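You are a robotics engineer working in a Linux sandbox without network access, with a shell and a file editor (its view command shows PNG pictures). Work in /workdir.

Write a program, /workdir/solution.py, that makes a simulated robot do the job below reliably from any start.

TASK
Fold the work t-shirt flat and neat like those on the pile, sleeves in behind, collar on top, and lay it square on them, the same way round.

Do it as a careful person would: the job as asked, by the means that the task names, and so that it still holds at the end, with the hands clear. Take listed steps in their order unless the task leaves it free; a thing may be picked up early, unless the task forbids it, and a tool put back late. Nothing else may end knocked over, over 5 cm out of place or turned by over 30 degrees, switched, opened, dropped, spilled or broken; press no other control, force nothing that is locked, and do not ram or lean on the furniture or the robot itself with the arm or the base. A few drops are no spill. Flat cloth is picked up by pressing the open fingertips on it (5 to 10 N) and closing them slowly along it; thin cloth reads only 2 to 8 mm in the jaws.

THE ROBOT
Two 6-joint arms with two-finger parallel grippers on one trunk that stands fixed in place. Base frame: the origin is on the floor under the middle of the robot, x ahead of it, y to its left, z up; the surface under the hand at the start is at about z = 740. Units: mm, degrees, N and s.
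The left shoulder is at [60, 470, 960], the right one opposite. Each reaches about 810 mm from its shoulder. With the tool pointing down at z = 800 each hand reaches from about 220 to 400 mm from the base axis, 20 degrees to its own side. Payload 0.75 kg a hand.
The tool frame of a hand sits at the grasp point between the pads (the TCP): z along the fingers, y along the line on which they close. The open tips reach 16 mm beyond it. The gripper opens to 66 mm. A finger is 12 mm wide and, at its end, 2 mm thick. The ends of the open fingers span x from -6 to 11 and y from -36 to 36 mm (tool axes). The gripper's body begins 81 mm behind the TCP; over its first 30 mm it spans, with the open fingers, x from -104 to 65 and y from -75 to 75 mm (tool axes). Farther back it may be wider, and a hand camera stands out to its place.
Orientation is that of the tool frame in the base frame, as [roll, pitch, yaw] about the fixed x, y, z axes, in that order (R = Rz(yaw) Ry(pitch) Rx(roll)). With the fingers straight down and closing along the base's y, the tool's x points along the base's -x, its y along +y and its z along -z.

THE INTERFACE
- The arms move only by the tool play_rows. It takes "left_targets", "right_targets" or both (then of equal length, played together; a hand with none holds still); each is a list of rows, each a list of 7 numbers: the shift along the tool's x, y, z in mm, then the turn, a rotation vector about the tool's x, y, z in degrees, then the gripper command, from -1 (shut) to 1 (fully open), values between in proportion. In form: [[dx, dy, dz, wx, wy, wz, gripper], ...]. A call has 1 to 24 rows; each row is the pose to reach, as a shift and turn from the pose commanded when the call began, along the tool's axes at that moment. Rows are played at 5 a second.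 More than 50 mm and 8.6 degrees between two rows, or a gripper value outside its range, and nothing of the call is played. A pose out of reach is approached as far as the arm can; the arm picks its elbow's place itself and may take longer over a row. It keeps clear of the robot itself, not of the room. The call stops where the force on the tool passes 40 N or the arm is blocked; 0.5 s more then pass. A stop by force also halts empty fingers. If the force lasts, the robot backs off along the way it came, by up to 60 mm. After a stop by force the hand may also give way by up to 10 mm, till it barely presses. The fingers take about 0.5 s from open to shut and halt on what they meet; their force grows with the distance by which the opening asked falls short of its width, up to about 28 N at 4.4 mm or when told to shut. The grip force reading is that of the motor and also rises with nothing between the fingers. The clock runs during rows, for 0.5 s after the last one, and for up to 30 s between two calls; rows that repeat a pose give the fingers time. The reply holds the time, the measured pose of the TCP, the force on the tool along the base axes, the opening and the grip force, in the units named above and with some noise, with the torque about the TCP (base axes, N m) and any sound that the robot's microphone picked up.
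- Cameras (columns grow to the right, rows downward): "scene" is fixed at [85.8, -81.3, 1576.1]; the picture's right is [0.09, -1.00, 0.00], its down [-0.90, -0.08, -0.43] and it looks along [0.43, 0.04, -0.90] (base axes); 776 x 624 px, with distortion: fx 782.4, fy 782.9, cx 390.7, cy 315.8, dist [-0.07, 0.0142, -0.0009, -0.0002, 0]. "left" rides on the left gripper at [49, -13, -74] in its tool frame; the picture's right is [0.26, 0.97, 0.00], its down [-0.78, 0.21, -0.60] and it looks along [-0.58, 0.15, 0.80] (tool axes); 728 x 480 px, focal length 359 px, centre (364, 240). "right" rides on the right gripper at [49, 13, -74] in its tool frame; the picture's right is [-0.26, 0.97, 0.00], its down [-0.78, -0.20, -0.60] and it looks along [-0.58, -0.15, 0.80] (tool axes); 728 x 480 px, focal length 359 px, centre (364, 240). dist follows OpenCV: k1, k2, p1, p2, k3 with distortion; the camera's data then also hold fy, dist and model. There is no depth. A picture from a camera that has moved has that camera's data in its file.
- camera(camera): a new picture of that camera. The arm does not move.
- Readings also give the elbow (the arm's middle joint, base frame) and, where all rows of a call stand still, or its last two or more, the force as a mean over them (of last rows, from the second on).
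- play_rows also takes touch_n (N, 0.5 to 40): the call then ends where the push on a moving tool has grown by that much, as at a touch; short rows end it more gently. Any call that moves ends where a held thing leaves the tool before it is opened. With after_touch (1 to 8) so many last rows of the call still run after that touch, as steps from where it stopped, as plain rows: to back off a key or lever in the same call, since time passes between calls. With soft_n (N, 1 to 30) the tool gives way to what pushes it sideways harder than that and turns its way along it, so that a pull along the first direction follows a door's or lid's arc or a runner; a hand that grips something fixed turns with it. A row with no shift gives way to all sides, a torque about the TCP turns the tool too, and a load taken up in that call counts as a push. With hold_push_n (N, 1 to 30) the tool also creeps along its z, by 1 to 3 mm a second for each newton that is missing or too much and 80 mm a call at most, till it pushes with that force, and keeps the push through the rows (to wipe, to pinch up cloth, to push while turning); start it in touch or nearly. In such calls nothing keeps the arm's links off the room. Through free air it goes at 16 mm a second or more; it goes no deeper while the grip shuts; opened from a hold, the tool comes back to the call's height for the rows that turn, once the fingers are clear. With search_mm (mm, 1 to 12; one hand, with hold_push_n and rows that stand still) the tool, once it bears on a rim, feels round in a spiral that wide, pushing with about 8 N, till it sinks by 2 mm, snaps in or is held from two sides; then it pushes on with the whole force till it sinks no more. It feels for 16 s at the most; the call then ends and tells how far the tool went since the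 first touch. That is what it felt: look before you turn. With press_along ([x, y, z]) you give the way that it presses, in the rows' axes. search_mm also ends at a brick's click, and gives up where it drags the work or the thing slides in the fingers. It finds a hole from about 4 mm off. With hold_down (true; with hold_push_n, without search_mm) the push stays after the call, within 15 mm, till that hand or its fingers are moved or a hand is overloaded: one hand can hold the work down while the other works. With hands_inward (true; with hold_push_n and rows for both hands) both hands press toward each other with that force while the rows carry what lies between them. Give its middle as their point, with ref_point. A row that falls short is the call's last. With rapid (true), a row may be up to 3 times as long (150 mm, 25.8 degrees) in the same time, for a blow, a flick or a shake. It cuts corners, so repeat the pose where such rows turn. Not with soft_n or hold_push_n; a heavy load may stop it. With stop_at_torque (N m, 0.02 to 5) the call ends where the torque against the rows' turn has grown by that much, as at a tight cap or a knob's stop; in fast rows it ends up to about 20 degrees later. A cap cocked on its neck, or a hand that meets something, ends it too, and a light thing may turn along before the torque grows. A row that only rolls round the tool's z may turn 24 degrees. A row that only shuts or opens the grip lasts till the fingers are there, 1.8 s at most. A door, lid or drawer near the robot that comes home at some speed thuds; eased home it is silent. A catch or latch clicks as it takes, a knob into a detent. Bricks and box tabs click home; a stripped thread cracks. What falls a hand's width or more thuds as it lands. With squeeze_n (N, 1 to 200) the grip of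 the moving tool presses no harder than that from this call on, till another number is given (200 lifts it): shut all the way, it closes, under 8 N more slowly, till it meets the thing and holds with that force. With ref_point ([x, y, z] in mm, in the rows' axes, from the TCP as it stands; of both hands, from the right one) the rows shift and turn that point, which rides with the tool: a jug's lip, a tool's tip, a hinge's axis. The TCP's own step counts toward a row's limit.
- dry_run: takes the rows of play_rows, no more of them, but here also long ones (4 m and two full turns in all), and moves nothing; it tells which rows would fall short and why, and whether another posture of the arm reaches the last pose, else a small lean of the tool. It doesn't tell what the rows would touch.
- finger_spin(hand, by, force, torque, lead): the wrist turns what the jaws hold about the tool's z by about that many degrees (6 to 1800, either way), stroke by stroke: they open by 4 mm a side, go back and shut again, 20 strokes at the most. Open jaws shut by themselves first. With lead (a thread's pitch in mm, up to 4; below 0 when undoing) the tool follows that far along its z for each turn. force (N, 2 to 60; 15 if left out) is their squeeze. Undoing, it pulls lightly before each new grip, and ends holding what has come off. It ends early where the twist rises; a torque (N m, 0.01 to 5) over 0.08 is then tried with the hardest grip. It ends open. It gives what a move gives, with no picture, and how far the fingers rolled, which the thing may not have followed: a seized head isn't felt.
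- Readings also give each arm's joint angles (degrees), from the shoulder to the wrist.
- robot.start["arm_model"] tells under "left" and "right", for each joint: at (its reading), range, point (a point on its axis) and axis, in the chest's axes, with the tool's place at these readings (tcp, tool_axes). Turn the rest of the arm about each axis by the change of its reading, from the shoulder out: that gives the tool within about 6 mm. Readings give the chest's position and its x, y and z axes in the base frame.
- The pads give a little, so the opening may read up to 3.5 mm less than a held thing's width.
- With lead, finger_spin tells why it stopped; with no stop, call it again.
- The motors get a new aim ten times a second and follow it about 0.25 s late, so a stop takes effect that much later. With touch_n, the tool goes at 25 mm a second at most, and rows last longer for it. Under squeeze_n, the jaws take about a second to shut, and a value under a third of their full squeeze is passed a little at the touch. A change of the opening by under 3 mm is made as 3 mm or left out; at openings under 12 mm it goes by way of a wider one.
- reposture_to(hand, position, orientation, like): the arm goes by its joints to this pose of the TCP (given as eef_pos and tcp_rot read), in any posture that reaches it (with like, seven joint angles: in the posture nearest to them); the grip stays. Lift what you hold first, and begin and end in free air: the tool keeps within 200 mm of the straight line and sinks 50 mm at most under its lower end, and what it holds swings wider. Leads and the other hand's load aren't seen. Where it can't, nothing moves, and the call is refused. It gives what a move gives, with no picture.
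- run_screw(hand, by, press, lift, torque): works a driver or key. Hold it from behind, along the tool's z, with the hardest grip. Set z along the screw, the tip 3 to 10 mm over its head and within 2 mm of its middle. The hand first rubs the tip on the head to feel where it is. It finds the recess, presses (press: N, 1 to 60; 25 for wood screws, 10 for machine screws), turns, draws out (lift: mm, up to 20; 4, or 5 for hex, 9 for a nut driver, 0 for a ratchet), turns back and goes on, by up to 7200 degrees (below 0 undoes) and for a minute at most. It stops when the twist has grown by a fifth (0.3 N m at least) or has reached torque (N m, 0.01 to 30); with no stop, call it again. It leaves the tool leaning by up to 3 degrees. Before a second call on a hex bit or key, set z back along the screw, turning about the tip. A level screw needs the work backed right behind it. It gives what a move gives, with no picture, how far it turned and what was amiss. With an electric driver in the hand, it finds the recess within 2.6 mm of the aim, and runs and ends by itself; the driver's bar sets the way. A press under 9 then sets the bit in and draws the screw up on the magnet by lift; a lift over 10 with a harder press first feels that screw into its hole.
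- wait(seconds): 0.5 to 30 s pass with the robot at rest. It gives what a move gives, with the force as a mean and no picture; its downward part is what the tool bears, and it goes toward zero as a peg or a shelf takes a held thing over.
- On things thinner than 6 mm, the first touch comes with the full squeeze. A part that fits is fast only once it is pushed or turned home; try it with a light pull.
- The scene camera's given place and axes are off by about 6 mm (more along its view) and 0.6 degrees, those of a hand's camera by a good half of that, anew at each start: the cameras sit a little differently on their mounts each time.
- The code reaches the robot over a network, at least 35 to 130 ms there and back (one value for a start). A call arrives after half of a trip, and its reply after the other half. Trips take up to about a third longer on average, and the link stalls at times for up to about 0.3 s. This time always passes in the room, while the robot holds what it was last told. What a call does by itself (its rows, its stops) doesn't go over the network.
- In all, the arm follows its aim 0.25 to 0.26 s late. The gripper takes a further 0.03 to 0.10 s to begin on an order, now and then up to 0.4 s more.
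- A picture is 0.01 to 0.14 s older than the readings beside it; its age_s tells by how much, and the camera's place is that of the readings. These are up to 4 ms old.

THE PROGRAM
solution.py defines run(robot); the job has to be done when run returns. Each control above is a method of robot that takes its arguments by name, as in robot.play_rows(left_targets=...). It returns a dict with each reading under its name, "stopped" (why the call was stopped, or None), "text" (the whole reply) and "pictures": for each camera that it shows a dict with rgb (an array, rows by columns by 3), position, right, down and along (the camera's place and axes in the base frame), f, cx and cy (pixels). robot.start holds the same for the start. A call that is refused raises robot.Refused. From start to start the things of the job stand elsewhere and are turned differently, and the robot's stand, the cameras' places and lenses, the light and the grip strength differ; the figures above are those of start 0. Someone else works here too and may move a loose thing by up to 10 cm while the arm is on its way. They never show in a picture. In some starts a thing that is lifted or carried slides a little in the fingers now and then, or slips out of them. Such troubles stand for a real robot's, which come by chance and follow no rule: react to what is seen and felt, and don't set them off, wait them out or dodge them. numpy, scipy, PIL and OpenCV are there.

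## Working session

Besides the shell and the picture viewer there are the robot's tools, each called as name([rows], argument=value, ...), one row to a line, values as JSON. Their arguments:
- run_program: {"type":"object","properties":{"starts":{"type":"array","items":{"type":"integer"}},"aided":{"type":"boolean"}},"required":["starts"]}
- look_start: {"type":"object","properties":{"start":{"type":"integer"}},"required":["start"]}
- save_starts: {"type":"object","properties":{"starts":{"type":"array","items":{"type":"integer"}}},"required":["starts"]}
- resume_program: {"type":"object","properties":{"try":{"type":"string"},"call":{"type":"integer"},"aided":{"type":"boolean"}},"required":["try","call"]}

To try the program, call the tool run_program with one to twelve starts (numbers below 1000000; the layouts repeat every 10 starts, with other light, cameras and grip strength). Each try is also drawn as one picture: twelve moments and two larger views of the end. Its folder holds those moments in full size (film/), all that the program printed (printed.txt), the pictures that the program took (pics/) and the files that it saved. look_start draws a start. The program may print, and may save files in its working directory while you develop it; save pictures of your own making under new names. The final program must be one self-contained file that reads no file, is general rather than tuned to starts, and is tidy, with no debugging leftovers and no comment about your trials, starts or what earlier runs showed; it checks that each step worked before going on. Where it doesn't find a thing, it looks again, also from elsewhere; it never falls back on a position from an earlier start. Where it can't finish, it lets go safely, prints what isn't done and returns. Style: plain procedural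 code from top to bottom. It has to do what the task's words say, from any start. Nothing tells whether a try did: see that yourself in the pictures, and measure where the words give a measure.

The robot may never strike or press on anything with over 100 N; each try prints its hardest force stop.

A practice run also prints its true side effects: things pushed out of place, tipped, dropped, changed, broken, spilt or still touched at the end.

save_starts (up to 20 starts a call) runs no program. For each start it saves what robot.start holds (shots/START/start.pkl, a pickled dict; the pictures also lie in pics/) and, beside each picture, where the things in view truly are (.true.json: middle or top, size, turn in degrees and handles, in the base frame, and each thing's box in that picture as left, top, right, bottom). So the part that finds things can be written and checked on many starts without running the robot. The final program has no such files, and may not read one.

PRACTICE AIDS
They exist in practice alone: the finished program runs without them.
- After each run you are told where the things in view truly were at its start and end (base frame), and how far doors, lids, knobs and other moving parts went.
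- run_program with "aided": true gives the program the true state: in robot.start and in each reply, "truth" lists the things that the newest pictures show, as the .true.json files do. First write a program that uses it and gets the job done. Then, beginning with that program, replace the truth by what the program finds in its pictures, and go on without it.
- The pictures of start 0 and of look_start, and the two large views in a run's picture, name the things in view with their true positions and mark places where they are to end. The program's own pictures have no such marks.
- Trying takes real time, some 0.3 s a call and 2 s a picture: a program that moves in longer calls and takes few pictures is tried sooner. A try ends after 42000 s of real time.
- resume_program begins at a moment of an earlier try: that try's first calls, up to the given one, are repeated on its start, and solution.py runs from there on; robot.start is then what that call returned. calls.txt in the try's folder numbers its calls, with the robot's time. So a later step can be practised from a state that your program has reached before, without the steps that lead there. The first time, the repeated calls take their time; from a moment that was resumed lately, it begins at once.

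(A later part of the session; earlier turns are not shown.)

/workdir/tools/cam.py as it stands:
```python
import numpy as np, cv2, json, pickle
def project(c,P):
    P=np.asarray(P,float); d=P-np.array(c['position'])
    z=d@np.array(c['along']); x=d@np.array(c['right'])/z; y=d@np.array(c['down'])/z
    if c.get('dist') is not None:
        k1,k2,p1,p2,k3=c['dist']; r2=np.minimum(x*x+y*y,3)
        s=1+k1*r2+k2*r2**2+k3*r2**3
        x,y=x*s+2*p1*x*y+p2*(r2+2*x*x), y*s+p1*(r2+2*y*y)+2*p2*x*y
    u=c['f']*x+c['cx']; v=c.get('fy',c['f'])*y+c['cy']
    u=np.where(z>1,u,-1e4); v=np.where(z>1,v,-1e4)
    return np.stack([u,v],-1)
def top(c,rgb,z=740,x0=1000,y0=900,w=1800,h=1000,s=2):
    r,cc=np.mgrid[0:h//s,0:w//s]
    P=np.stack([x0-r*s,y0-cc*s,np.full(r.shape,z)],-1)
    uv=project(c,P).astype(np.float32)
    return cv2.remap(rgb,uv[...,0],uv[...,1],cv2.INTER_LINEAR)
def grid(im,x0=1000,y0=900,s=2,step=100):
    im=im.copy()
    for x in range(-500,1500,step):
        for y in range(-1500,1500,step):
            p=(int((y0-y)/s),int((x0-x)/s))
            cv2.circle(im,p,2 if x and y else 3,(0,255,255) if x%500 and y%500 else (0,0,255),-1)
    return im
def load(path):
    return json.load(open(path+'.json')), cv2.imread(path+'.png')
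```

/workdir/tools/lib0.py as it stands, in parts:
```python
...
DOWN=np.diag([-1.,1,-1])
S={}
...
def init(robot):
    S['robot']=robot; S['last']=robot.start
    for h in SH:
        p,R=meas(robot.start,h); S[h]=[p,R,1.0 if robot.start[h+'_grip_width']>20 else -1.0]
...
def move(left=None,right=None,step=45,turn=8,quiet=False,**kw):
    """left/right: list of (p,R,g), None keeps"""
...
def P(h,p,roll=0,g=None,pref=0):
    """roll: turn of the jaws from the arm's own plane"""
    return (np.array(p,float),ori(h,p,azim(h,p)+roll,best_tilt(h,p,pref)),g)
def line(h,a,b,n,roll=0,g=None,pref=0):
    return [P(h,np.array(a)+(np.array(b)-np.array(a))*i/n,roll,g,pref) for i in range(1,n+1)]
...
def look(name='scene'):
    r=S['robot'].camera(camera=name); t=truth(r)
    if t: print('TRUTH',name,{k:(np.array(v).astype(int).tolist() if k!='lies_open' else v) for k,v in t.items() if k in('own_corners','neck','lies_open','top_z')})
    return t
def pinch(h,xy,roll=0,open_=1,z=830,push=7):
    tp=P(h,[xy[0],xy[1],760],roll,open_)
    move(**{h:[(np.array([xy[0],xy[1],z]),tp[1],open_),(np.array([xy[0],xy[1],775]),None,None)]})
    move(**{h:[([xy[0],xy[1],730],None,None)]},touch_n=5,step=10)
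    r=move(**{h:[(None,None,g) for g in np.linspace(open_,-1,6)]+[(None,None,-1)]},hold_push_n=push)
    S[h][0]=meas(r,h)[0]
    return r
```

```bash
cd /workdir; head -20 /tmp/load.txt | tail -6; ls runs/005_start9; cut -c1-200 runs/005_start9/log.txt
```

```text
0.01 0.05 0.01 1/135 1883
cpu  5545 0 5853 7398373 166 0 221 15345 0 0
0.00 0.04 0.01 1/135 1886
cpu  5549 0 5860 7401338 166 0 221 15376 0 0
0.00 0.04 0.01 1/135 1889
cpu  5554 0 5868 7404298 166 0 221 15407 0 0
calls.txt
film
film.png
log.txt
pics
printed.txt
solution.py
wall 1798925380.1595972
t2.6 l cmd [ 300.  600. 1100.] err [-0.4 -2.6 -4.7] rot [-1.3  0.   0.1] F [-3.1, -1.2, -1.8] w 65.9 0.0 j [-29, -16, 0, 100, 1, 96, 0] 
t2.6 r cmd [ 350. -500. 1100.] err [-5.5 -1.2 -6.8] rot [ 0.9  0.6 -0.1] F [-2.6, 0.1, -2.9] w 65.9 0.1 j [-7, -13, 0, 98, 1, 96, -1] 
   real 1.6
TRUTH scene {'top_z': 869, 'own_corners': [[463, 75, 742], [390, 38, 741], [499, -55, 741], [406, 150, 741]], 'lies_open': 0.13, 'neck': [505, 12, 748]}
t5.6 l cmd [406. 150. 950.] err [-1.   3.2  3.5] rot [0.2 0.2 0.4] F [-4.5, 4.0, -1.5] w 65.9 0.0 j [43, 24, 0, 77, 0, 79, 0] 
   real 1.7
t7.6 l cmd [413. 136. 749.] err [ 7.9 -2.5 10. ] rot [-0.6 -0.4  0.5] F [-1.1, 2.5, 8.5] w 65.9 0.0 j [43, 44, 0, 83, 0, 53, 0] 
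   real 11.3
t20.2 l cmd [413. 136. 749.] err [11.4 -1.3 10.2] rot [-0.5 -1.3  0.1] F [0.0, 2.2, 10.5] w 6.6 7.6 j [43, 43, 0, 83, -1, 52, 0] 
   real 197.9
t25.6 l cmd [ 400.   20. 1470.] err [ 1.7 -2.9 -4.5] rot [0.9 0.4 0.2] F [-1.7, 3.4, -3.7] w 5.0 26.3 j [53, 16, 0, 35, 0, 26, 0] 
   real 59.0
t26.4 l cmd [ 400.   20. 1470.] err [ 1.7 -2.9 -4.5] rot [0.9 0.4 0.1] F [-2.4, 1.6, -3.0] w 5.0 25.5 j [53, 16, 0, 35, 0, 26, 0] 
   real 8.4
TRUTH scene {'top_z': 1488, 'own_corners': [[412, -34, 990], [483, 23, 758], [396, -23, 828], [406, -4, 1447]], 'lies_open': 0.09, 'neck': [347, 17, 1142]}
t31.8 l cmd [400. 480. 900.] err [ 0.1 -7.   3.3] rot [-0.6 -0.4 -0.5] F [1.0, -0.5, 0.7] w 4.5 26.2 j [-1, 4, 0, 117, 1, 59, 0] 
   real 69.1
TRUTH scene {'top_z': 915, 'own_corners': [[406, 60, 787], [463, 25, 741], [407, -32, 741], [378, 473, 889]], 'lies_open': 0.27, 'neck': [371, 241, 756]}
t35.1 r cmd [463.  25. 950.] err [-3.3 -2.9  2.2] rot [-0.3  0.5 -0.4] F [-7.2, -8.6, -3.3] w 65.9 0.1 j [51, 48, 0, 39, 0, 72, 0] 
   real 31.6
t37.2 r cmd [463.  40. 749.] err [ 1.9  2.2 17.7] rot [ 1.2 -0.8 -0.4] F [-4.8, -6.0, 10.8] w 65.8 0.1 j [52, 65, 0, 40, 0, 56, 0] 
   real 21.2
t44.8 r cmd [463.  40. 749.] err [ 5.7  2.4 15.9] rot [ 1.4 -1.1 -0.5] F [4.0, 3.2, 9.2] w 4.5 6.2 j [51, 66, 0, 39, 0, 55, 0] 
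   real 99.6
t48.8 l cmd [ 520.  560. 1250.] err [ 0.2 -8.3 -6. ] rot [-1.5  1.  -1.8] F [-3.8, -5.0, -4.1] w 4.8 25.8 j [-11, -4, 0, 72, 2, 63, -1] 
t48.8 r cmd [ 520.  -80. 1250.] err [ -6.6  15.1 -13.8] rot [-0.6  1.7  1.7] F [-2.7, 1.2, -4.7] w 2.2 26.2 j [42, 24, 0, 40, 1, 60, 0] 
   real 42.7
TRUTH scene {'top_z': 1261, 'own_corners': [[562, 101, 1033], [540, -14, 1024], [484, 174, 741], [515, 551, 1221]], 'lies_open': 0.17, 'neck': [537, 478, 910]}
t52.5 l cmd [250. 560. 800.] err [ 6.9 -9.2 -4.3] rot [-1.2 -0.5 -0.8] F [0.7, -4.8, 1.9] w 4.8 25.6 j [-24, 2, 0, 149, 3, 29, -2] 
t52.5 r cmd [250. -80. 800.] err [ 0.4 10.5  9.1] rot [ 1.6 -0.9  0.1] F [0.4, 3.3, 0.8] w 2.2 25.9 j [65, 30, 0, 98, 0, 51, 0] 
   real 35.4
t55.2 r cmd [ 250. -130.  950.] err [ 0.  -0.2 -6.3] rot [-0.8  0.1  0.2] F [-0.6, 0.3, -3.2] w 65.8 0.1 j [61, 10, 0, 100, 0, 71, 0] 
   real 24.8
t60.6 r cmd [ 450.   50. 1350.] err [ 1.8 -2.3 -0.9] rot [-0.6 -0.1 -0.1] F [-6.4, -8.2, -6.8] w 65.8 0.1 j [53, 26, 0, 37, 0, 26, 130] 
   real 48.7
t62.4 r cmd [ 450.   50. 1350.] err [ 2.1 -2.5  0.4] rot [-0.2 -0.1 -0.3] F [-1.0, -2.5, -0.8] w 65.8 0.0 j [53, 26, 0, 37, 0, 26, 170] 
   real 16.4
TRUTH right {'top_z': 809, 'own_corners': [[377, 164, 766], [323, 52, 755], [471, 185, 741], [236, 545, 782]], 'lies_open': 0.43, 'neck': [540, 456, 751]}
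t67.5 r cmd [ 450.   50. 1350.] err [ 1.7 -2.  -0.3] rot [-0.1  0.4 -0.2] F [1.6, 1.5, 1.3] w 65.8 0.1 j [53, 26, 0, 36, 0, 26, 0] 
   real 46.0
TRUTH scene {'top_z': 809, 'own_corners': [[377, 164, 766], [323, 52, 755], [471, 185, 741], [236, 545, 782]], 'lies_open': 0.43, 'neck': [540, 456, 751]}
wall 1798926107.7676086
```

```bash
cd /workdir
cat > tools/mont.py <<'E'
import sys,cv2,numpy as np
# mont.py cols height files...
cols,H=int(sys.argv[1]),int(sys.argv[2]); ims=[]
for f in sys.argv[3:]:
    m=cv2.imread(f); m=cv2.resize(m,(int(m.shape[1]*H/m.shape[0]),H),interpolation=cv2.INTER_AREA)
    cv2.putText(m,f.replace('runs/','').replace('pics/','').replace('.png',''),(4,14),0,.45,(0,255,255),1); ims.append(m)
rows=[np.hstack(ims[i:i+cols]) for i in range(0,len(ims),cols)]
W=max(r.shape[1] for r in rows)
cv2.imwrite('pics/m.png',np.vstack([np.pad(r,((0,0),(0,W-r.shape[1]),(0,0))) for r in rows]))
E
python3 tools/mont.py 4 350 $(ls runs/005_start6/pics/*.png | tail -4) $(ls runs/005_start9/pics/*.png | tail -4)
```

```text
(no output)
```

View /workdir/pics/m.png

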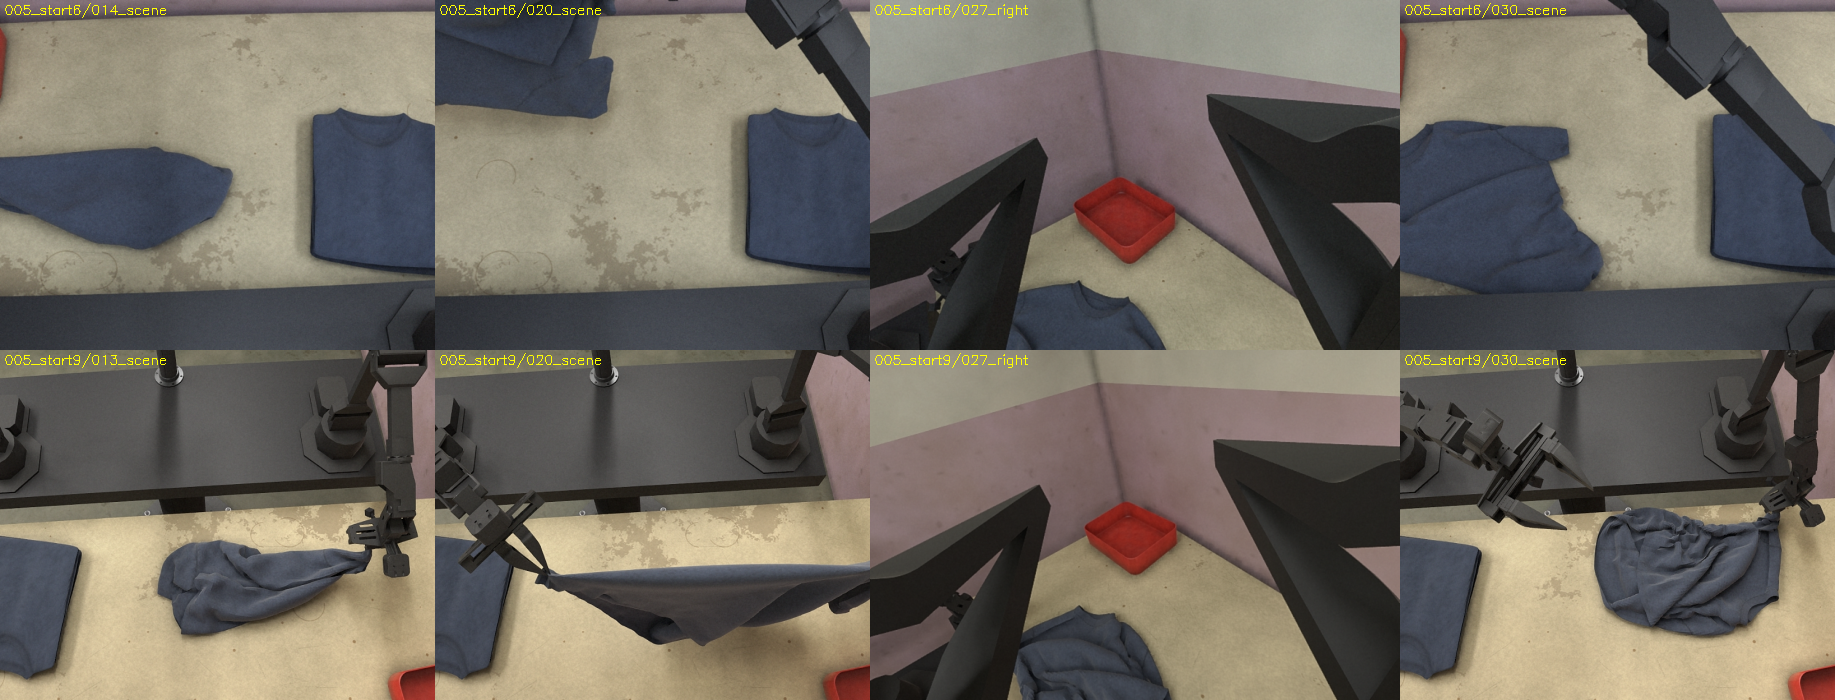

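```bash
cd /workdir
python3 - <<'E'
s=open('tools/lib0.py').read()
s=s[:s.index("def pinch")]+'''
def pinch(h,xy,roll=0,open_=1,z=830,depth=8,pref=0,pre=[]):
    tp=P(h,[xy[0],xy[1],760],roll,open_,pref)
    q=lambda z:np.array([xy[0],xy[1],z])
    gs=np.linspace(open_,-1,6)[1:].tolist()+[-1,-1]
    return move(**{h:pre+[(q(z),tp[1],open_),(q(790),None,None),(q(765),None,None),(q(757-depth),None,None),(q(756.8-depth),None,None)]+[(q(757-depth+0.3*(i%2)),None,g) for i,g in enumerate(gs)]})
def overview(h,p,tilt=40,back=True):
    roll=170 if h=='left' else -170
    a=S[h][0].copy()
    move(**{h:[P(h,[a[0],a[1],max(a[2],950)],0,1),P(h,p,0,1,tilt)]})
    move(**{h:[P(h,p,roll,1,tilt),(None,None,None)]},turn=23)
    t=look(h)
    if back: move(**{h:[P(h,p,0,1,tilt)]},turn=23)
    return t
def pos(h): return S[h][0].copy()
def variant(robot,starts):
    for s in starts:
        d=pickle.load(open(f'/workdir/shots/{s}/start.pkl','rb'))
        if np.allclose(d['left_eef_pos'],robot.start['left_eef_pos'],atol=1) and np.allclose(d['right_eef_pos'],robot.start['right_eef_pos'],atol=1): return s
'''
open('tools/lib0.py','w').write(s)
E
python3 - <<'E'
import pickle
for s in (3,5,6,8,13,15,16,18):
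    d=pickle.load(open(f'/workdir/shots/{s}/start.pkl','rb')); print(s,d['left_eef_pos'],d['right_eef_pos'])
E
cat > exp.py <<'E'
def run(robot):
    init(robot); print('wall',time.time())
    v={3:0,5:1,6:2,8:0,13:1,16:2}[min({3:(350.6,39.2,983.8),5:(283.4,53.6,1051),6:(284.4,50.2,1054.5),8:(335,111,985),13:(344.9,75.8,1027.2),16:(284.5,49.3,1044.2)}.items(),key=lambda kv:np.linalg.norm(np.array(kv[1])-robot.start['left_eef_pos']))[0]]
    print('variant',v)
    move([P('left',[300,400,1000])],[P('right',[350,-400,1000])])
    t=look(); c=np.array(t['own_corners'][3])
    pinch('left',c[:2]*0.9+0.1*np.array(t['centre'][:2]),pre=[P('left',[c[0],c[1],900])])
    a=pos('left')
    move([P('left',a+[0,0,100])]+line('left',a+[0,0,100],[400,20,1450],4)+line('left',[400,20,1450],[400,40,1380],1)+line('left',[400,40,1380],[400,480,900],4))
    t=look(); c=np.array(t['own_corners'][1])
    pinch('right',c[:2]+[0,15],pre=[P('right',[c[0],c[1]-50,900])])
    a=pos('right')
    move([P('left',[400,480,1000],0),P('left',[540,480,1230],0,None,50)],[P('right',a+[0,0,200]),P('right',[540,-150,1230],0,None,50)])
    look()
    move([P('left',[540,480,1130],0,None,40),P('left',[260,480,800])],[P('right',[540,-150,1130],0,None,40),P('right',[260,-150,820])])
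    move(None,[(pos('right')+[0,0,1],None,1),(pos('right')+[0,0,10],None,1),P('right',[250,-250,950])])
    t=look(); c=np.array(t['own_corners'][2])
    pinch('right',c[:2]+[-5,10],pre=[P('right',[c[0],c[1],880])])
    a=pos('right'); yl,yr=440,-160
    move([P('left',[300,480,950],0),P('left',[420,yl,1300],0,None,60)]+[(None,None,None)]*2,[P('right',a+[0,0,200]),P('right',[420,yr,1300],0,None,60)])
    look()
    both=lambda pts,**k:move([P('left',[x,yl,z],0,None,t) for x,z,t in pts],[P('right',[x,yr,z],0,None,t) for x,z,t in pts],**k)
    if v==0: both([(660,1280,70),(660,1180,60),(480,900,20),(230,790,0)])
    if v==1: both([(250,1280,50),(250,1180,40),(400,900,20),(660,790,20)])
    if v==2:
        both([(280,1250,50)])
        both([(400,1240,55),(540,1230,60),(660,1200,60),(660,1080,50),(580,970,40),(480,880,25),(360,820,10),(240,795,0)],rapid=True,step=148,turn=25)
    look()
    move([(pos('left')+[0,0,1],None,1),(pos('left')+[0,0,10],None,1),(pos('left')+[0,0,150],None,1)],[(pos('right')+[0,0,1],None,1),(pos('right')+[0,0,10],None,1),(pos('right')+[0,0,150],None,1),P('right',[350,-450,1000])])
    overview('left',[380,230,1320],40)
    move([P('left',[350,550,1100])])
    look()
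    print('wall',time.time())
E
cat tools/lib0.py exp.py > solution.py
```

```text
3 [350.6, 39.2, 983.8] [408.1, -291.2, 1061.3]
5 [283.4, 53.6, 1051.0] [355.2, -220.7, 1023.5]
6 [284.4, 50.2, 1054.5] [411.4, -281.1, 1021.9]
8 [335.0, 111.0, 985.0] [307.3, -174.7, 1100.6]
13 [344.9, 75.8, 1027.2] [289.4, -204.1, 1115.5]
15 [283.1, 56.6, 1060.8] [296.4, -194.6, 1088.5]
16 [284.5, 49.3, 1044.2] [358.9, -213.4, 1013.5]
18 [316.8, 157.3, 1023.1] [320.4, -148.6, 1056.2]
```

run_program(starts=[3,5,6,8,13,16], aided=true)

```text
start 3: the program ran to its end; ended at 67 s after 24 calls; force stops 0; side effects: none; picture: runs/006_start3/film.png
truly, at the start (base frame, mm): work t-shirt middle [439.0, -140.0, 782.0], its own corners (two of the hem, then the upper outer ends) [[433.0, -77.0, 742.0], [355.0, -103.0, 741.0], [450.0, -211.0, 741.0], [388.0, 5.0, 741.0]], the middle of its top edge [466.0, -146.0, 748.0], 13% lying open; folded work shirt middle [491.0, -438.0, 769.0], turned -102.0 degrees; folded work shirt middle [493.0, -444.0, 749.0], turned -105.0 degrees
truly, at the end (base frame, mm): work t-shirt middle [521.0, 420.0, 760.0], its own corners (two of the hem, then the upper outer ends) [[605.0, 409.0, 749.0], [331.0, 369.0, 744.0], [598.0, 357.0, 741.0], [222.0, 430.0, 745.0]], the middle of its top edge [576.0, 521.0, 777.0], 25% lying open; folded work shirt middle [491.0, -438.0, 769.0], turned -102.0 degrees; folded work shirt middle [493.0, -444.0, 749.0], turned -105.0 degrees

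start 5: the program ran to its end; ended at 61 s after 24 calls; force stops 0; side effects: none; picture: runs/006_start5/film.png
truly, at the start (base frame, mm): work t-shirt middle [418.0, -7.0, 782.0], its own corners (two of the hem, then the upper outer ends) [[408.0, 55.0, 742.0], [332.0, 23.0, 741.0], [435.0, -77.0, 741.0], [355.0, 133.0, 741.0]], the middle of its top edge [445.0, -11.0, 748.0], 13% lying open; folded work shirt middle [385.0, -465.0, 769.0], turned -87.0 degrees; folded work shirt middle [390.0, -471.0, 749.0], turned -90.0 degrees
truly, at the end (base frame, mm): work t-shirt middle [425.0, 420.0, 764.0], its own corners (two of the hem, then the upper outer ends) [[321.0, 432.0, 746.0], [252.0, 271.0, 750.0], [509.0, 478.0, 741.0], [673.0, 438.0, 788.0]], the middle of its top edge [356.0, 504.0, 798.0], 23% lying open; folded work shirt middle [385.0, -465.0, 769.0], turned -87.0 degrees; folded work shirt middle [390.0, -471.0, 749.0], turned -90.0 degrees

start 6: the program ran to its end; ended at 70 s after 25 calls; force stops 0; side effects: none; picture: runs/006_start6/film.png
truly, at the start (base frame, mm): work t-shirt middle [414.0, -26.0, 782.0], its own corners (two of the hem, then the upper outer ends) [[418.0, 37.0, 742.0], [336.0, 22.0, 741.0], [415.0, -99.0, 741.0], [384.0, 124.0, 741.0]], the middle of its top edge [440.0, -36.0, 746.0], 13% lying open; folded work shirt middle [403.0, -433.0, 769.0], turned -98.0 degrees; folded work shirt middle [407.0, -444.0, 749.0], turned -101.0 degrees
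truly, at the end (base frame, mm): work t-shirt middle [372.0, 102.0, 747.0], its own corners (two of the hem, then the upper outer ends) [[519.0, 324.0, 742.0], [428.0, -122.0, 748.0], [241.0, -180.0, 757.0], [276.0, 467.0, 746.0]], the middle of its top edge [412.0, 126.0, 746.0], 52% lying open; folded work shirt middle [403.0, -433.0, 769.0], turned -98.0 degrees; folded work shirt middle [407.0, -444.0, 749.0], turned -101.0 degrees

start 8: the program ran to its end; ended at 72 s after 24 calls; force stops 0; side effects: none; picture: runs/006_start8/film.png
truly, at the start (base frame, mm): work t-shirt middle [394.0, -4.0, 782.0], its own corners (two of the hem, then the upper outer ends) [[388.0, 59.0, 742.0], [310.0, 31.0, 741.0], [407.0, -75.0, 741.0], [340.0, 140.0, 741.0]], the middle of its top edge [421.0, -9.0, 748.0], 13% lying open; folded work shirt middle [411.0, -416.0, 769.0], turned -78.0 degrees; folded work shirt middle [416.0, -417.0, 749.0], turned -81.0 degrees
truly, at the end (base frame, mm): work t-shirt middle [494.0, 431.0, 773.0], its own corners (two of the hem, then the upper outer ends) [[521.0, 444.0, 764.0], [509.0, 420.0, 746.0], [574.0, 481.0, 741.0], [225.0, 444.0, 742.0]], the middle of its top edge [557.0, 374.0, 779.0], 17% lying open; folded work shirt middle [411.0, -416.0, 769.0], turned -78.0 degrees; folded work shirt middle [416.0, -417.0, 749.0], turned -81.0 degrees

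start 13: the program ran to its end; ended at 69 s after 24 calls; force stops 0; side effects: none; picture: runs/006_start13/film.png
truly, at the start (base frame, mm): work t-shirt middle [439.0, -140.0, 782.0], its own corners (two of the hem, then the upper outer ends) [[433.0, -77.0, 742.0], [355.0, -103.0, 741.0], [450.0, -211.0, 741.0], [388.0, 5.0, 741.0]], the middle of its top edge [466.0, -146.0, 748.0], 13% lying open
truly, at the end (base frame, mm): work t-shirt middle [522.0, 97.0, 748.0], its own corners (two of the hem, then the upper outer ends) [[268.0, 302.0, 753.0], [227.0, -85.0, 749.0], [491.0, -204.0, 747.0], [671.0, 408.0, 751.0]], the middle of its top edge [511.0, 147.0, 742.0], 62% lying open; folded work shirt middle [491.0, -438.0, 769.0], turned -102.0 degrees; folded work shirt middle [493.0, -444.0, 749.0], turned -105.0 degrees

start 16: the program ran to its end; ended at 62 s after 25 calls; force stops 0; side effects: none; picture: runs/006_start16/film.png
truly, at the start (base frame, mm): work t-shirt middle [414.0, -26.0, 782.0], its own corners (two of the hem, then the upper outer ends) [[418.0, 37.0, 742.0], [336.0, 22.0, 741.0], [415.0, -99.0, 741.0], [384.0, 124.0, 741.0]], the middle of its top edge [440.0, -36.0, 746.0], 13% lying open; folded work shirt middle [403.0, -433.0, 769.0], turned -98.0 degrees; folded work shirt middle [407.0, -444.0, 749.0], turned -101.0 degrees
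truly, at the end (base frame, mm): work t-shirt middle [317.0, 63.0, 748.0], its own corners (two of the hem, then the upper outer ends) [[611.0, 233.0, 742.0], [525.0, -190.0, 742.0], [275.0, -199.0, 749.0], [269.0, 425.0, 749.0]], the middle of its top edge [386.0, 118.0, 746.0], 59% lying open; folded work shirt middle [403.0, -433.0, 769.0], turned -98.0 degrees; folded work shirt middle [407.0, -444.0, 749.0], turned -101.0 degrees
```

```bash
cd /workdir; for s in 3 5 6 8 13 16; do echo == $s; grep -E "variant|TRUTH|TEXT|stopp|UNREA" runs/006_start$s/log.txt | sed "s/'//g; s/own_corners//; s/top_z//" | cut -c1-170 | sed -n '1p;4p;6,7p;9,20p'; done; python3 tools/mont.py 4 330 $(for s in 3 5 6 8 13 16; do ls runs/006_start$s/pics/*.png | tail -2; done)
```

```text
== 3
variant 0
TRUTH scene {: 1238, : [[543, 79, 923], [556, -151, 1178], [592, 39, 741], [531, 481, 1208]], lies_open: 0.14, neck: [582, 382, 885]}
UNREACHABLE right [np.float64(580.0), np.float64(56.0), 760]
TEXT [right hand out of reach, approached as far as the arm can: row 17 (row 17: joint 2 at its end (1 is at the shoulder); short by 12.0 mm and 0.0 degrees)]
TRUTH scene {: 810, : [[605, 409, 749], [330, 368, 742], [598, 357, 741], [222, 436, 780]], lies_open: 0.24, neck: [574, 521, 778]}
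TRUTH left {: 810, : [[605, 409, 749], [331, 369, 744], [598, 357, 741], [222, 430, 745]], lies_open: 0.25, neck: [576, 521, 777]}
TRUTH scene {: 810, : [[605, 409, 749], [331, 369, 744], [598, 357, 741], [222, 430, 745]], lies_open: 0.25, neck: [576, 521, 777]}
== 5
variant 1
t24.3 r cmd [463. -76. 749.] err [-1.  10.2  9.2] rot [ 1.1 -0.4  0.5] F [-3.7, -2.8, 3.1] w 11.5 3.4 j [45, 58, 0, 52, 1, 68, 0] stopped in row 18 (right hand): the held
TRUTH scene {: 812, : [[356, 29, 742], [241, -149, 752], [577, 56, 741], [241, 474, 797]], lies_open: 0.52, neck: [471, 360, 741]}
UNREACHABLE right [np.float64(572.0), np.float64(66.0), 760]
TRUTH scene {: 1310, : [[421, 428, 805], [247, 276, 752], [591, 416, 741], [407, 449, 1274]], lies_open: 0.19, neck: [434, 516, 961]}
TRUTH scene {: 820, : [[321, 432, 747], [252, 272, 750], [509, 478, 741], [635, 430, 779]], lies_open: 0.23, neck: [359, 503, 800]}
TRUTH left {: 818, : [[321, 432, 746], [252, 271, 750], [509, 478, 741], [673, 438, 788]], lies_open: 0.23, neck: [356, 504, 798]}
TRUTH scene {: 818, : [[321, 432, 746], [252, 271, 750], [509, 478, 741], [673, 438, 788]], lies_open: 0.23, neck: [356, 504, 798]}
== 6
variant 2
TRUTH scene {: 1236, : [[575, -19, 1002], [530, -109, 1180], [613, -49, 807], [533, 468, 1205]], lies_open: 0.16, neck: [579, 262, 930]}
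TRUTH scene {: 1306, : [[445, 329, 791], [403, -103, 799], [422, -152, 1271], [416, 447, 1277]], lies_open: 0.19, neck: [519, 146, 1133]}
TRUTH scene {: 816, : [[519, 324, 742], [427, -123, 747], [234, -169, 778], [232, 439, 788]], lies_open: 0.51, neck: [412, 126, 746]}
TRUTH scene {: 789, : [[519, 324, 742], [428, -122, 748], [241, -180, 757], [276, 467, 746]], lies_open: 0.52, neck: [412, 126, 746]}
== 8
variant 0
TRUTH scene {: 1243, : [[491, -80, 1166], [539, -149, 1176], [421, 122, 741], [524, 467, 1209]], lies_open: 0.16, neck: [563, 407, 898]}
t53.4 l cmd [ 420.  440. 1300.] err [-3.1  4.4 -6.5] rot [-0.9  1.5 -0.1] F [0.0, 0.4, -0.8] w 4.7 32.9 j [3, -26, 0, 88, 2, 60, -1] stopped in row 18 (right hand): the h
t53.4 r cmd [ 420. -160. 1300.] err [ 2.1  2.9 -9.1] rot [-0.5  1.3  0.3] F [-0.4, -1.2, 0.3] w 0.0 25.3 j [41, -4, 0, 68, 1, 57, 0] stopped in row 18 (right hand): the h
TRUTH scene {: 861, : [[520, 444, 763], [509, 420, 746], [574, 481, 741], [217, 442, 788]], lies_open: 0.16, neck: [554, 375, 780]}
TRUTH left {: 860, : [[521, 444, 764], [509, 420, 746], [574, 481, 741], [225, 444, 742]], lies_open: 0.17, neck: [557, 374, 779]}
TRUTH scene {: 860, : [[521, 444, 764], [509, 420, 746], [574, 481, 741], [225, 444, 742]], lies_open: 0.17, neck: [557, 374, 779]}
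== 13
variant 1
TRUTH scene {: 1243, : [[539, 88, 942], [583, -165, 1139], [574, 49, 741], [535, 481, 1203]], lies_open: 0.13, neck: [594, 386, 899]}
UNREACHABLE right [np.float64(561.0), np.float64(63.0), 760]
TEXT [right hand out of reach, approached as far as the arm can: row 17 (row 17: joint 2 at its end (1 is at the shoulder); short by 17.0 mm and 0.0 degrees)]
TRUTH scene {: 796, : [[262, 296, 750], [226, -86, 750], [491, -203, 747], [642, 421, 770]], lies_open: 0.62, neck: [512, 151, 742]}
TRUTH left {: 777, : [[268, 302, 753], [227, -85, 749], [491, -204, 747], [671, 408, 751]], lies_open: 0.62, neck: [511, 147, 742]}
TRUTH scene {: 777, : [[268, 302, 753], [227, -85, 749], [491, -204, 747], [671, 408, 751]], lies_open: 0.62, neck: [511, 147, 742]}
== 16
variant 2
TRUTH scene {: 1251, : [[562, 52, 962], [540, -146, 1212], [621, 22, 744], [533, 479, 1199]], lies_open: 0.15, neck: [579, 362, 892]}
TRUTH scene {: 1307, : [[404, 257, 876], [385, -165, 902], [411, -187, 1190], [414, 439, 1268]], lies_open: 0.15, neck: [452, 136, 1112]}
TRUTH scene {: 817, : [[611, 233, 742], [526, -190, 742], [278, -202, 746], [231, 440, 781]], lies_open: 0.52, neck: [384, 118, 746]}
TRUTH scene {: 780, : [[611, 233, 742], [525, -190, 742], [275, -199, 749], [269, 425, 749]], lies_open: 0.59, neck: [386, 118, 746]}
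```

View /workdir/pics/m.png

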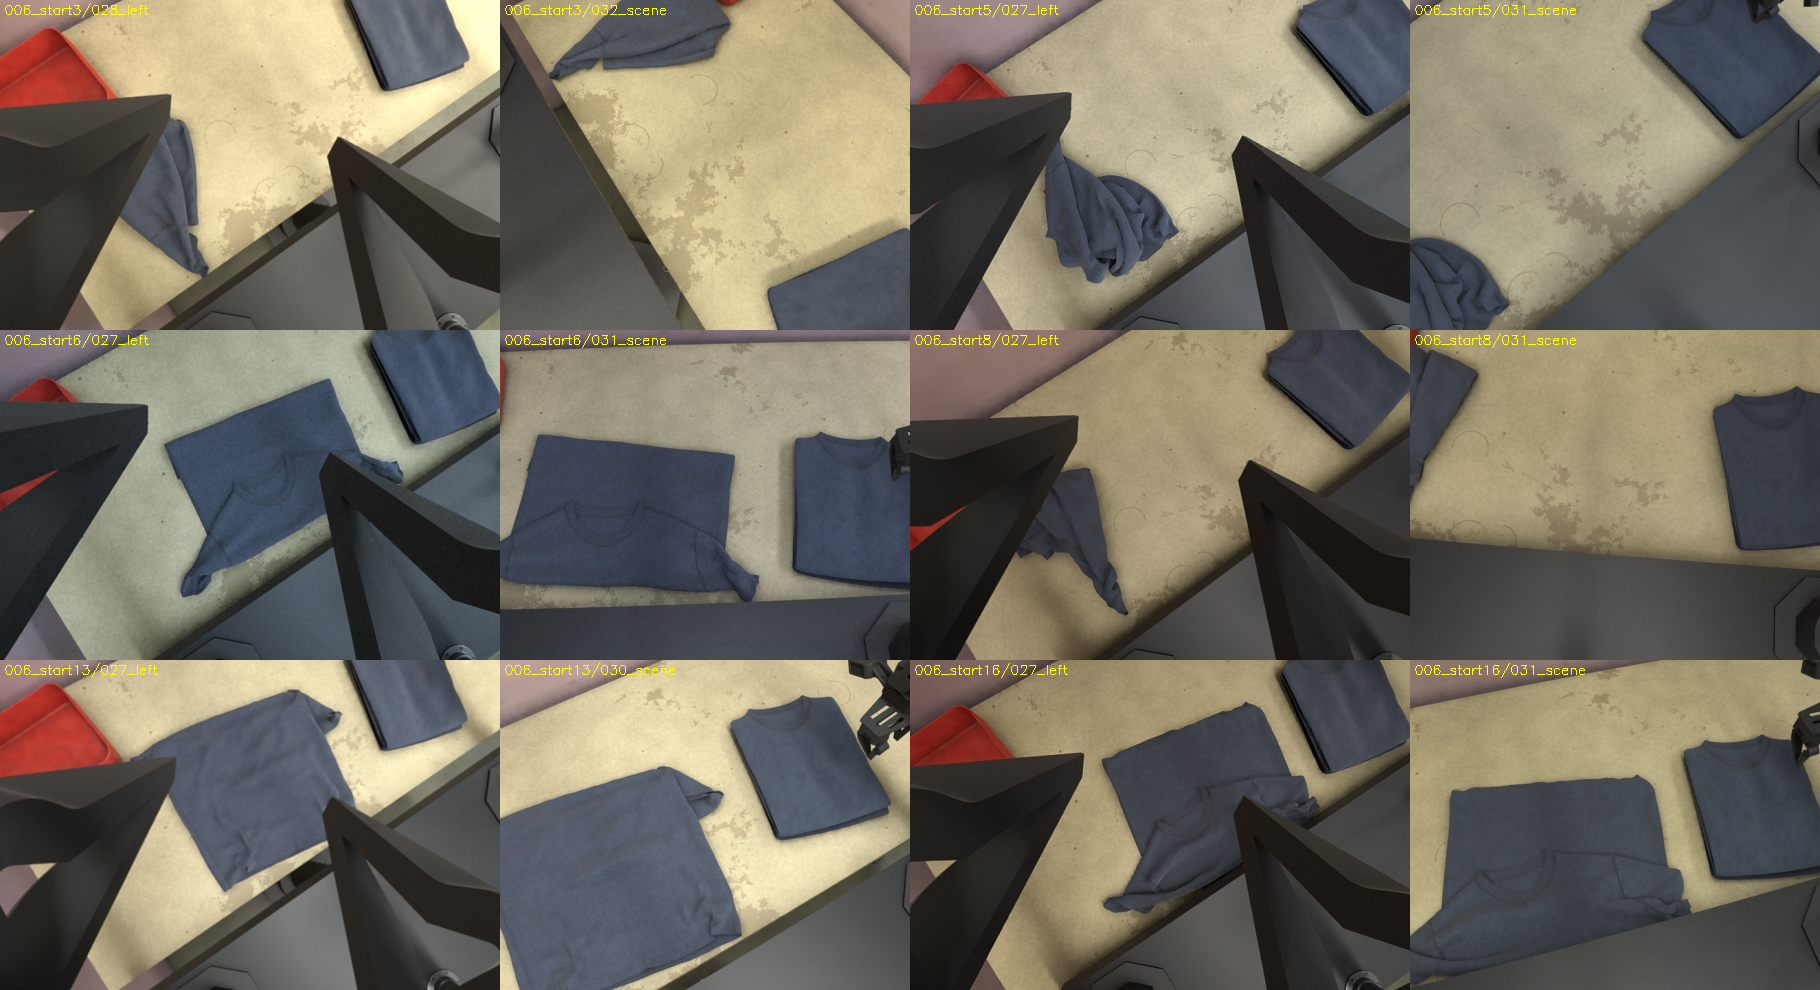

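```bash
cd /workdir
python3 - <<'E'
import cv2, numpy as np, glob
out=[]
for h in ('left','right'):
    ims=[cv2.imread(f,0) for f in glob.glob(f'shots/*/pics/000_{h}.png')]
    m=np.mean([im<45 for im in ims],0)
    v=cv2.cvtColor((m*255).astype(np.uint8),cv2.COLOR_GRAY2BGR)
    for x in range(0,728,50):
        for y in range(0,480,50): cv2.circle(v,(x,y),2,(0,0,255) if x%100==0 and y%100==0 else (0,160,0),-1)
    out.append(v)
cv2.imwrite('pics/m.png',np.hstack(out))
E
```

```text
(no output)
```

View /workdir/pics/m.png

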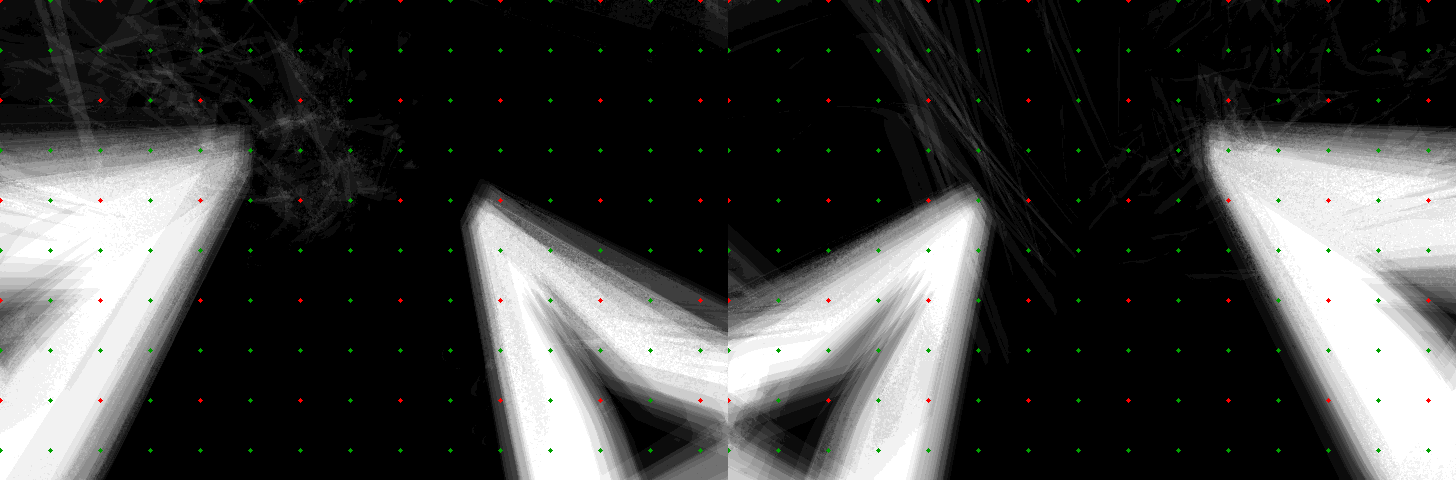

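```bash
cd /workdir; cat > /tmp/t.py <<'E'
import sys; sys.path.insert(0,'tools')
from cam import *
import glob
# colour scatter: log ratios relative to the table colour
panels=[]
for f in ['runs/006_start6/pics/031_scene','runs/006_start6/pics/027_left','runs/006_start16/pics/031_scene','runs/006_start16/pics/027_left','runs/006_start8/pics/027_left','runs/005_start9/pics/030_scene','runs/006_start3/pics/028_left','runs/003_start6/pics/015_left']:
    c,im=load(f); L=np.log(cv2.GaussianBlur(im.astype(np.float32),(0,0),1.0)+8)
    g=L.mean(2); t=np.median(L[g>np.percentile(g,75)],0); D=L-t
    blue=D[...,0]-D[...,2]; lum=D.mean(2)
    h,_,_=np.histogram2d(-lum.ravel(),blue.ravel(),bins=(220,220),range=((-.4,1.8),(-.4,1.4)))
    v=cv2.cvtColor(np.clip(np.log1p(h)*36,0,255).astype(np.uint8),cv2.COLOR_GRAY2BGR)
    for b in (0,.25,.5,.75,1): cv2.line(v,(int((b+.4)/1.8*220),0),(int((b+.4)/1.8*220),219),(0,90,0))
    for b in (0,.5,1,1.5): cv2.line(v,(0,int((b+.4)*100)),(219,int((b+.4)*100)),(0,90,0))
    bl=cv2.applyColorMap(np.clip(blue*255,0,255).astype(np.uint8),cv2.COLORMAP_JET)
    panels.append(np.hstack([cv2.resize(bl,(260,220),interpolation=cv2.INTER_AREA),v]))
cv2.imwrite('pics/m.png',np.vstack([np.hstack(panels[:4]),np.hstack(panels[4:])]))
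for s in range(0,20,2):
    d=pickle.load(open(f'shots/{s}/start.pkl','rb')); c=d['pictures']['left']
    from scipy.spatial.transform import Rotation as Rot
    R=Rot.from_euler('xyz',d['left_tcp_rot'],degrees=True).as_matrix()
    print(s,np.round(R.T@(np.array(c['position'])-d['left_eef_pos']),1),np.round(R.T@c['along'],3),np.round(R.T@c['right'],3),c['f'],c['cx'])
E
python3 /tmp/t.py
```

```text
0 [ 48.6 -13.2 -73.5] [-0.576  0.152  0.803] [ 0.255  0.967 -0.   ] 359.1 364.0
2 [ 48.4 -13.4 -73.4] [-0.579  0.152  0.801] [0.256 0.967 0.001] 359.1 364.0
4 [ 48.7 -13.8 -73.8] [-0.578  0.153  0.802] [ 0.255  0.967 -0.   ] 359.1 364.0
6 [ 48.4 -13.4 -73.5] [-0.576  0.152  0.803] [0.256 0.967 0.   ] 359.1 364.0
8 [ 48.2 -13.7 -73.5] [-0.578  0.153  0.802] [0.256 0.966 0.001] 359.1 364.0
10 [ 48.4 -13.7 -73.6] [-0.577  0.151  0.803] [0.255 0.967 0.001] 359.1 364.0
12 [ 48.5 -13.4 -73.6] [-0.577  0.153  0.802] [ 0.255  0.967 -0.   ] 359.1 364.0
14 [ 48.6 -13.4 -73.5] [-0.578  0.153  0.802] [0.256 0.967 0.   ] 359.1 364.0
16 [ 48.6 -13.4 -73.4] [-0.576  0.151  0.803] [0.255 0.967 0.001] 359.1 364.0
18 [ 48.1 -13.8 -73.6] [-0.576  0.154  0.803] [ 0.256  0.967 -0.002] 359.1 364.0
```

View /workdir/pics/m.png

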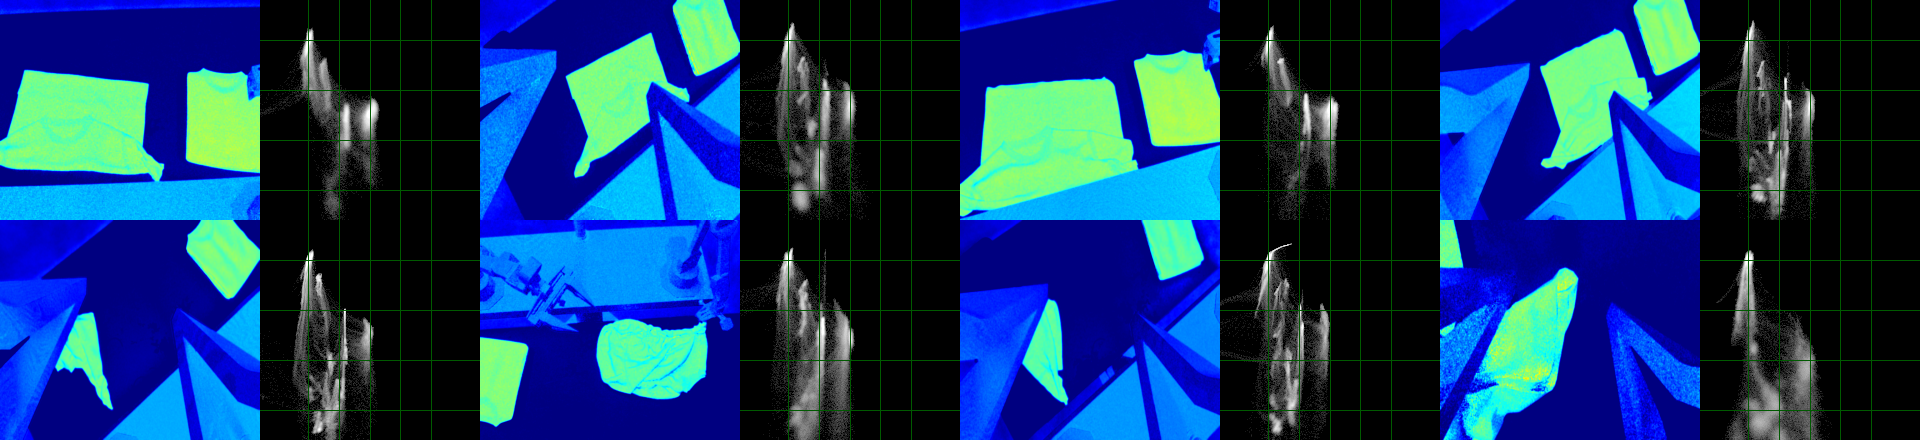

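```bash
cd /workdir; cat > /tmp/t.py <<'E'
import sys; sys.path.insert(0,'tools')
from cam import *
import glob,time
from scipy.optimize import least_squares
from scipy.spatial.transform import Rotation as Rot
def classes(im):
    L=np.log(cv2.GaussianBlur(im.astype(np.float32),(0,0),1.0)+8)
    g=L.mean(2); t=np.median(L[g>np.percentile(g,75)],0); D=L-t
    blue=D[...,0]-D[...,2]; lum=D.mean(2); green=D[...,1]-D[...,2]
    table=(np.abs(blue)<.11)&(lum>-.6)&(np.abs(green)<.08)
    return table,blue>.38,g
def texture(c,im):
    table,cloth,g=classes(im)
    table=cv2.morphologyEx(table.astype(np.uint8),cv2.MORPH_CLOSE,np.ones((5,5)))
    table=cv2.erode(table,np.ones((7,7)))
    m=top(c,table.astype(np.float32))>.99; G=top(c,g); w=m.astype(np.float32)
    hp=cv2.GaussianBlur(G*w,(0,0),.8)/(cv2.GaussianBlur(w,(0,0),.8)+1e-6)-cv2.GaussianBlur(G*w,(0,0),4)/(cv2.GaussianBlur(w,(0,0),4)+1e-6)
    hp*=w
    e=np.sqrt(cv2.GaussianBlur(hp*hp,(0,0),6)/(cv2.GaussianBlur(w,(0,0),6)+1e-3))
    return (hp/(e+.004)).astype(np.float32),m
def world(r,c): return np.stack([1000-2*r,900-2*c,np.full(np.shape(r),740.)],-1)
def moved(c,x):
    R=Rot.from_rotvec(np.radians(x[:3])).as_matrix(); d=dict(c)
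    for k in ('right','down','along'): d[k]=R@np.array(c[k])
    d['position']=np.array(c['position'])+x[3:]; return d
def match(A,ma,B,mb,search,half=22):
    out=[]
    Bp=np.pad(B,search+half)
    for r in range(half,A.shape[0]-half,half):
        for c in range(half,A.shape[1]-half,half):
            if ma[r-half:r+half,c-half:c+half].mean()<.8 or not mb[r,c]: continue
            res=cv2.matchTemplate(Bp[r:r+2*(search+half),c:c+2*(search+half)],A[r-half:r+half,c-half:c+half],cv2.TM_CCORR)/(4*half*half)
            _,v,_,(j,i)=cv2.minMaxLoc(res)
            out.append((r,c,r+i-search,c+j-search,v))
    return np.array(out)
for s,n in ((3,28),(5,27),(6,27),(8,27),(13,27),(16,27)):
    cs,ims=load(f'runs/006_start{s}/pics/002_scene'); B,mb=texture(cs,ims)
    for f in (f'{n:03d}_left','000_left','000_right'):
        t0=time.time()
        c,im=load(f'runs/006_start{s}/pics/{f}'); x=np.zeros(6)
        for search in (40,8):
            cc=moved(c,x); A,ma=texture(cc,im); M=match(A,ma,B,mb,search)
            if len(M)<4: print('few'); break
            uv=project(cc,world(M[:,0],M[:,1])); W=world(M[:,2],M[:,3])
            good=M[:,4]>.2
            fun=lambda x:np.r_[((project(moved(c,x),W[good])-uv[good])/1.).ravel(),x[:3]/8,x[3:]/12]
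            x=least_squares(fun,x,loss='cauchy',f_scale=2 if search>10 else 1).x
            e=np.linalg.norm(project(moved(c,x),W)-uv,axis=1)
        print(s,f,len(M),good.sum(),(e<2).sum(),np.round(np.median(M[:,4]),2),np.round(x,1),round(time.time()-t0,2))
v=np.hstack([B,A]); cv2.imwrite('pics/m.png',np.clip(v*50+128,0,255))
E
python3 /tmp/t.py
```

```text
3 028_left 150 144 150 0.37 [-1.4  0.2  0.3  6.6 16.1  8.4] 0.3
3 000_left 115 115 115 0.38 [-0.7  0.7  1.5  5.  13.1 -0.1] 0.28
3 000_right 13 13 13 0.34 [-1.5 -1.   1.7  4.3  6.  -1.8] 0.31
5 027_left 121 117 121 0.4 [  1.9  -3.2  -0.9   2.2 -10.3  -0.1] 0.29
5 000_left 86 84 85 0.39 [ 0.1 -2.9 -2.7  4.  -3.3 -6.3] 0.27
5 000_right 50 50 50 0.41 [ 2.9  1.4 -0.4  0.8 -3.4  9.5] 0.25
6 027_left 63 62 63 0.35 [ -0.    0.1   0.2  -8.4  -7.3 -16.5] 0.28
6 000_left 106 106 106 0.36 [ 0.7  0.2  0.1  4.3  3.4 -8.8] 0.28
6 000_right 54 54 54 0.4 [ 2.8 -0.1 -0.1 -3.3 -1.   0. ] 0.27
8 027_left 105 104 105 0.41 [ -0.6  -2.6  -1.2  -6.8  -5.3 -10.8] 0.26
8 000_left 54 54 54 0.42 [-2.4 -0.8 -1.6  1.3 -2.2 -8.6] 0.25
8 000_right 52 52 52 0.4 [ 2.3 -0.5 -3.1 -1.2  5.8 -1.8] 0.24
13 027_left 39 34 39 0.33 [-1.6  0.5 -0.   1.8  4.4  8.7] 0.37
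13 000_left 89 88 89 0.39 [-0.6  0.1  1.1  0.1 -0.5  5. ] 0.26
13 000_right 83 79 81 0.36 [-1.9 -2.2  0.2 -2.3  5.4 -1.2] 0.27
16 027_left 56 56 56 0.4 [ 0.8 -0.2  0.9  5.2 14.1  9.2] 0.26
16 000_left 101 101 101 0.41 [ 0.7 -0.7  0.7  8.5 13.   5. ] 0.28
16 000_right 81 81 81 0.42 [ 3.   0.4 -0.4  9.1  8.   8.1] 0.27[ WARN:0@6.465] global loadsave.cpp:1063 imwrite_ Unsupported depth image for selected encoder is fallbacked to CV_8U.
```

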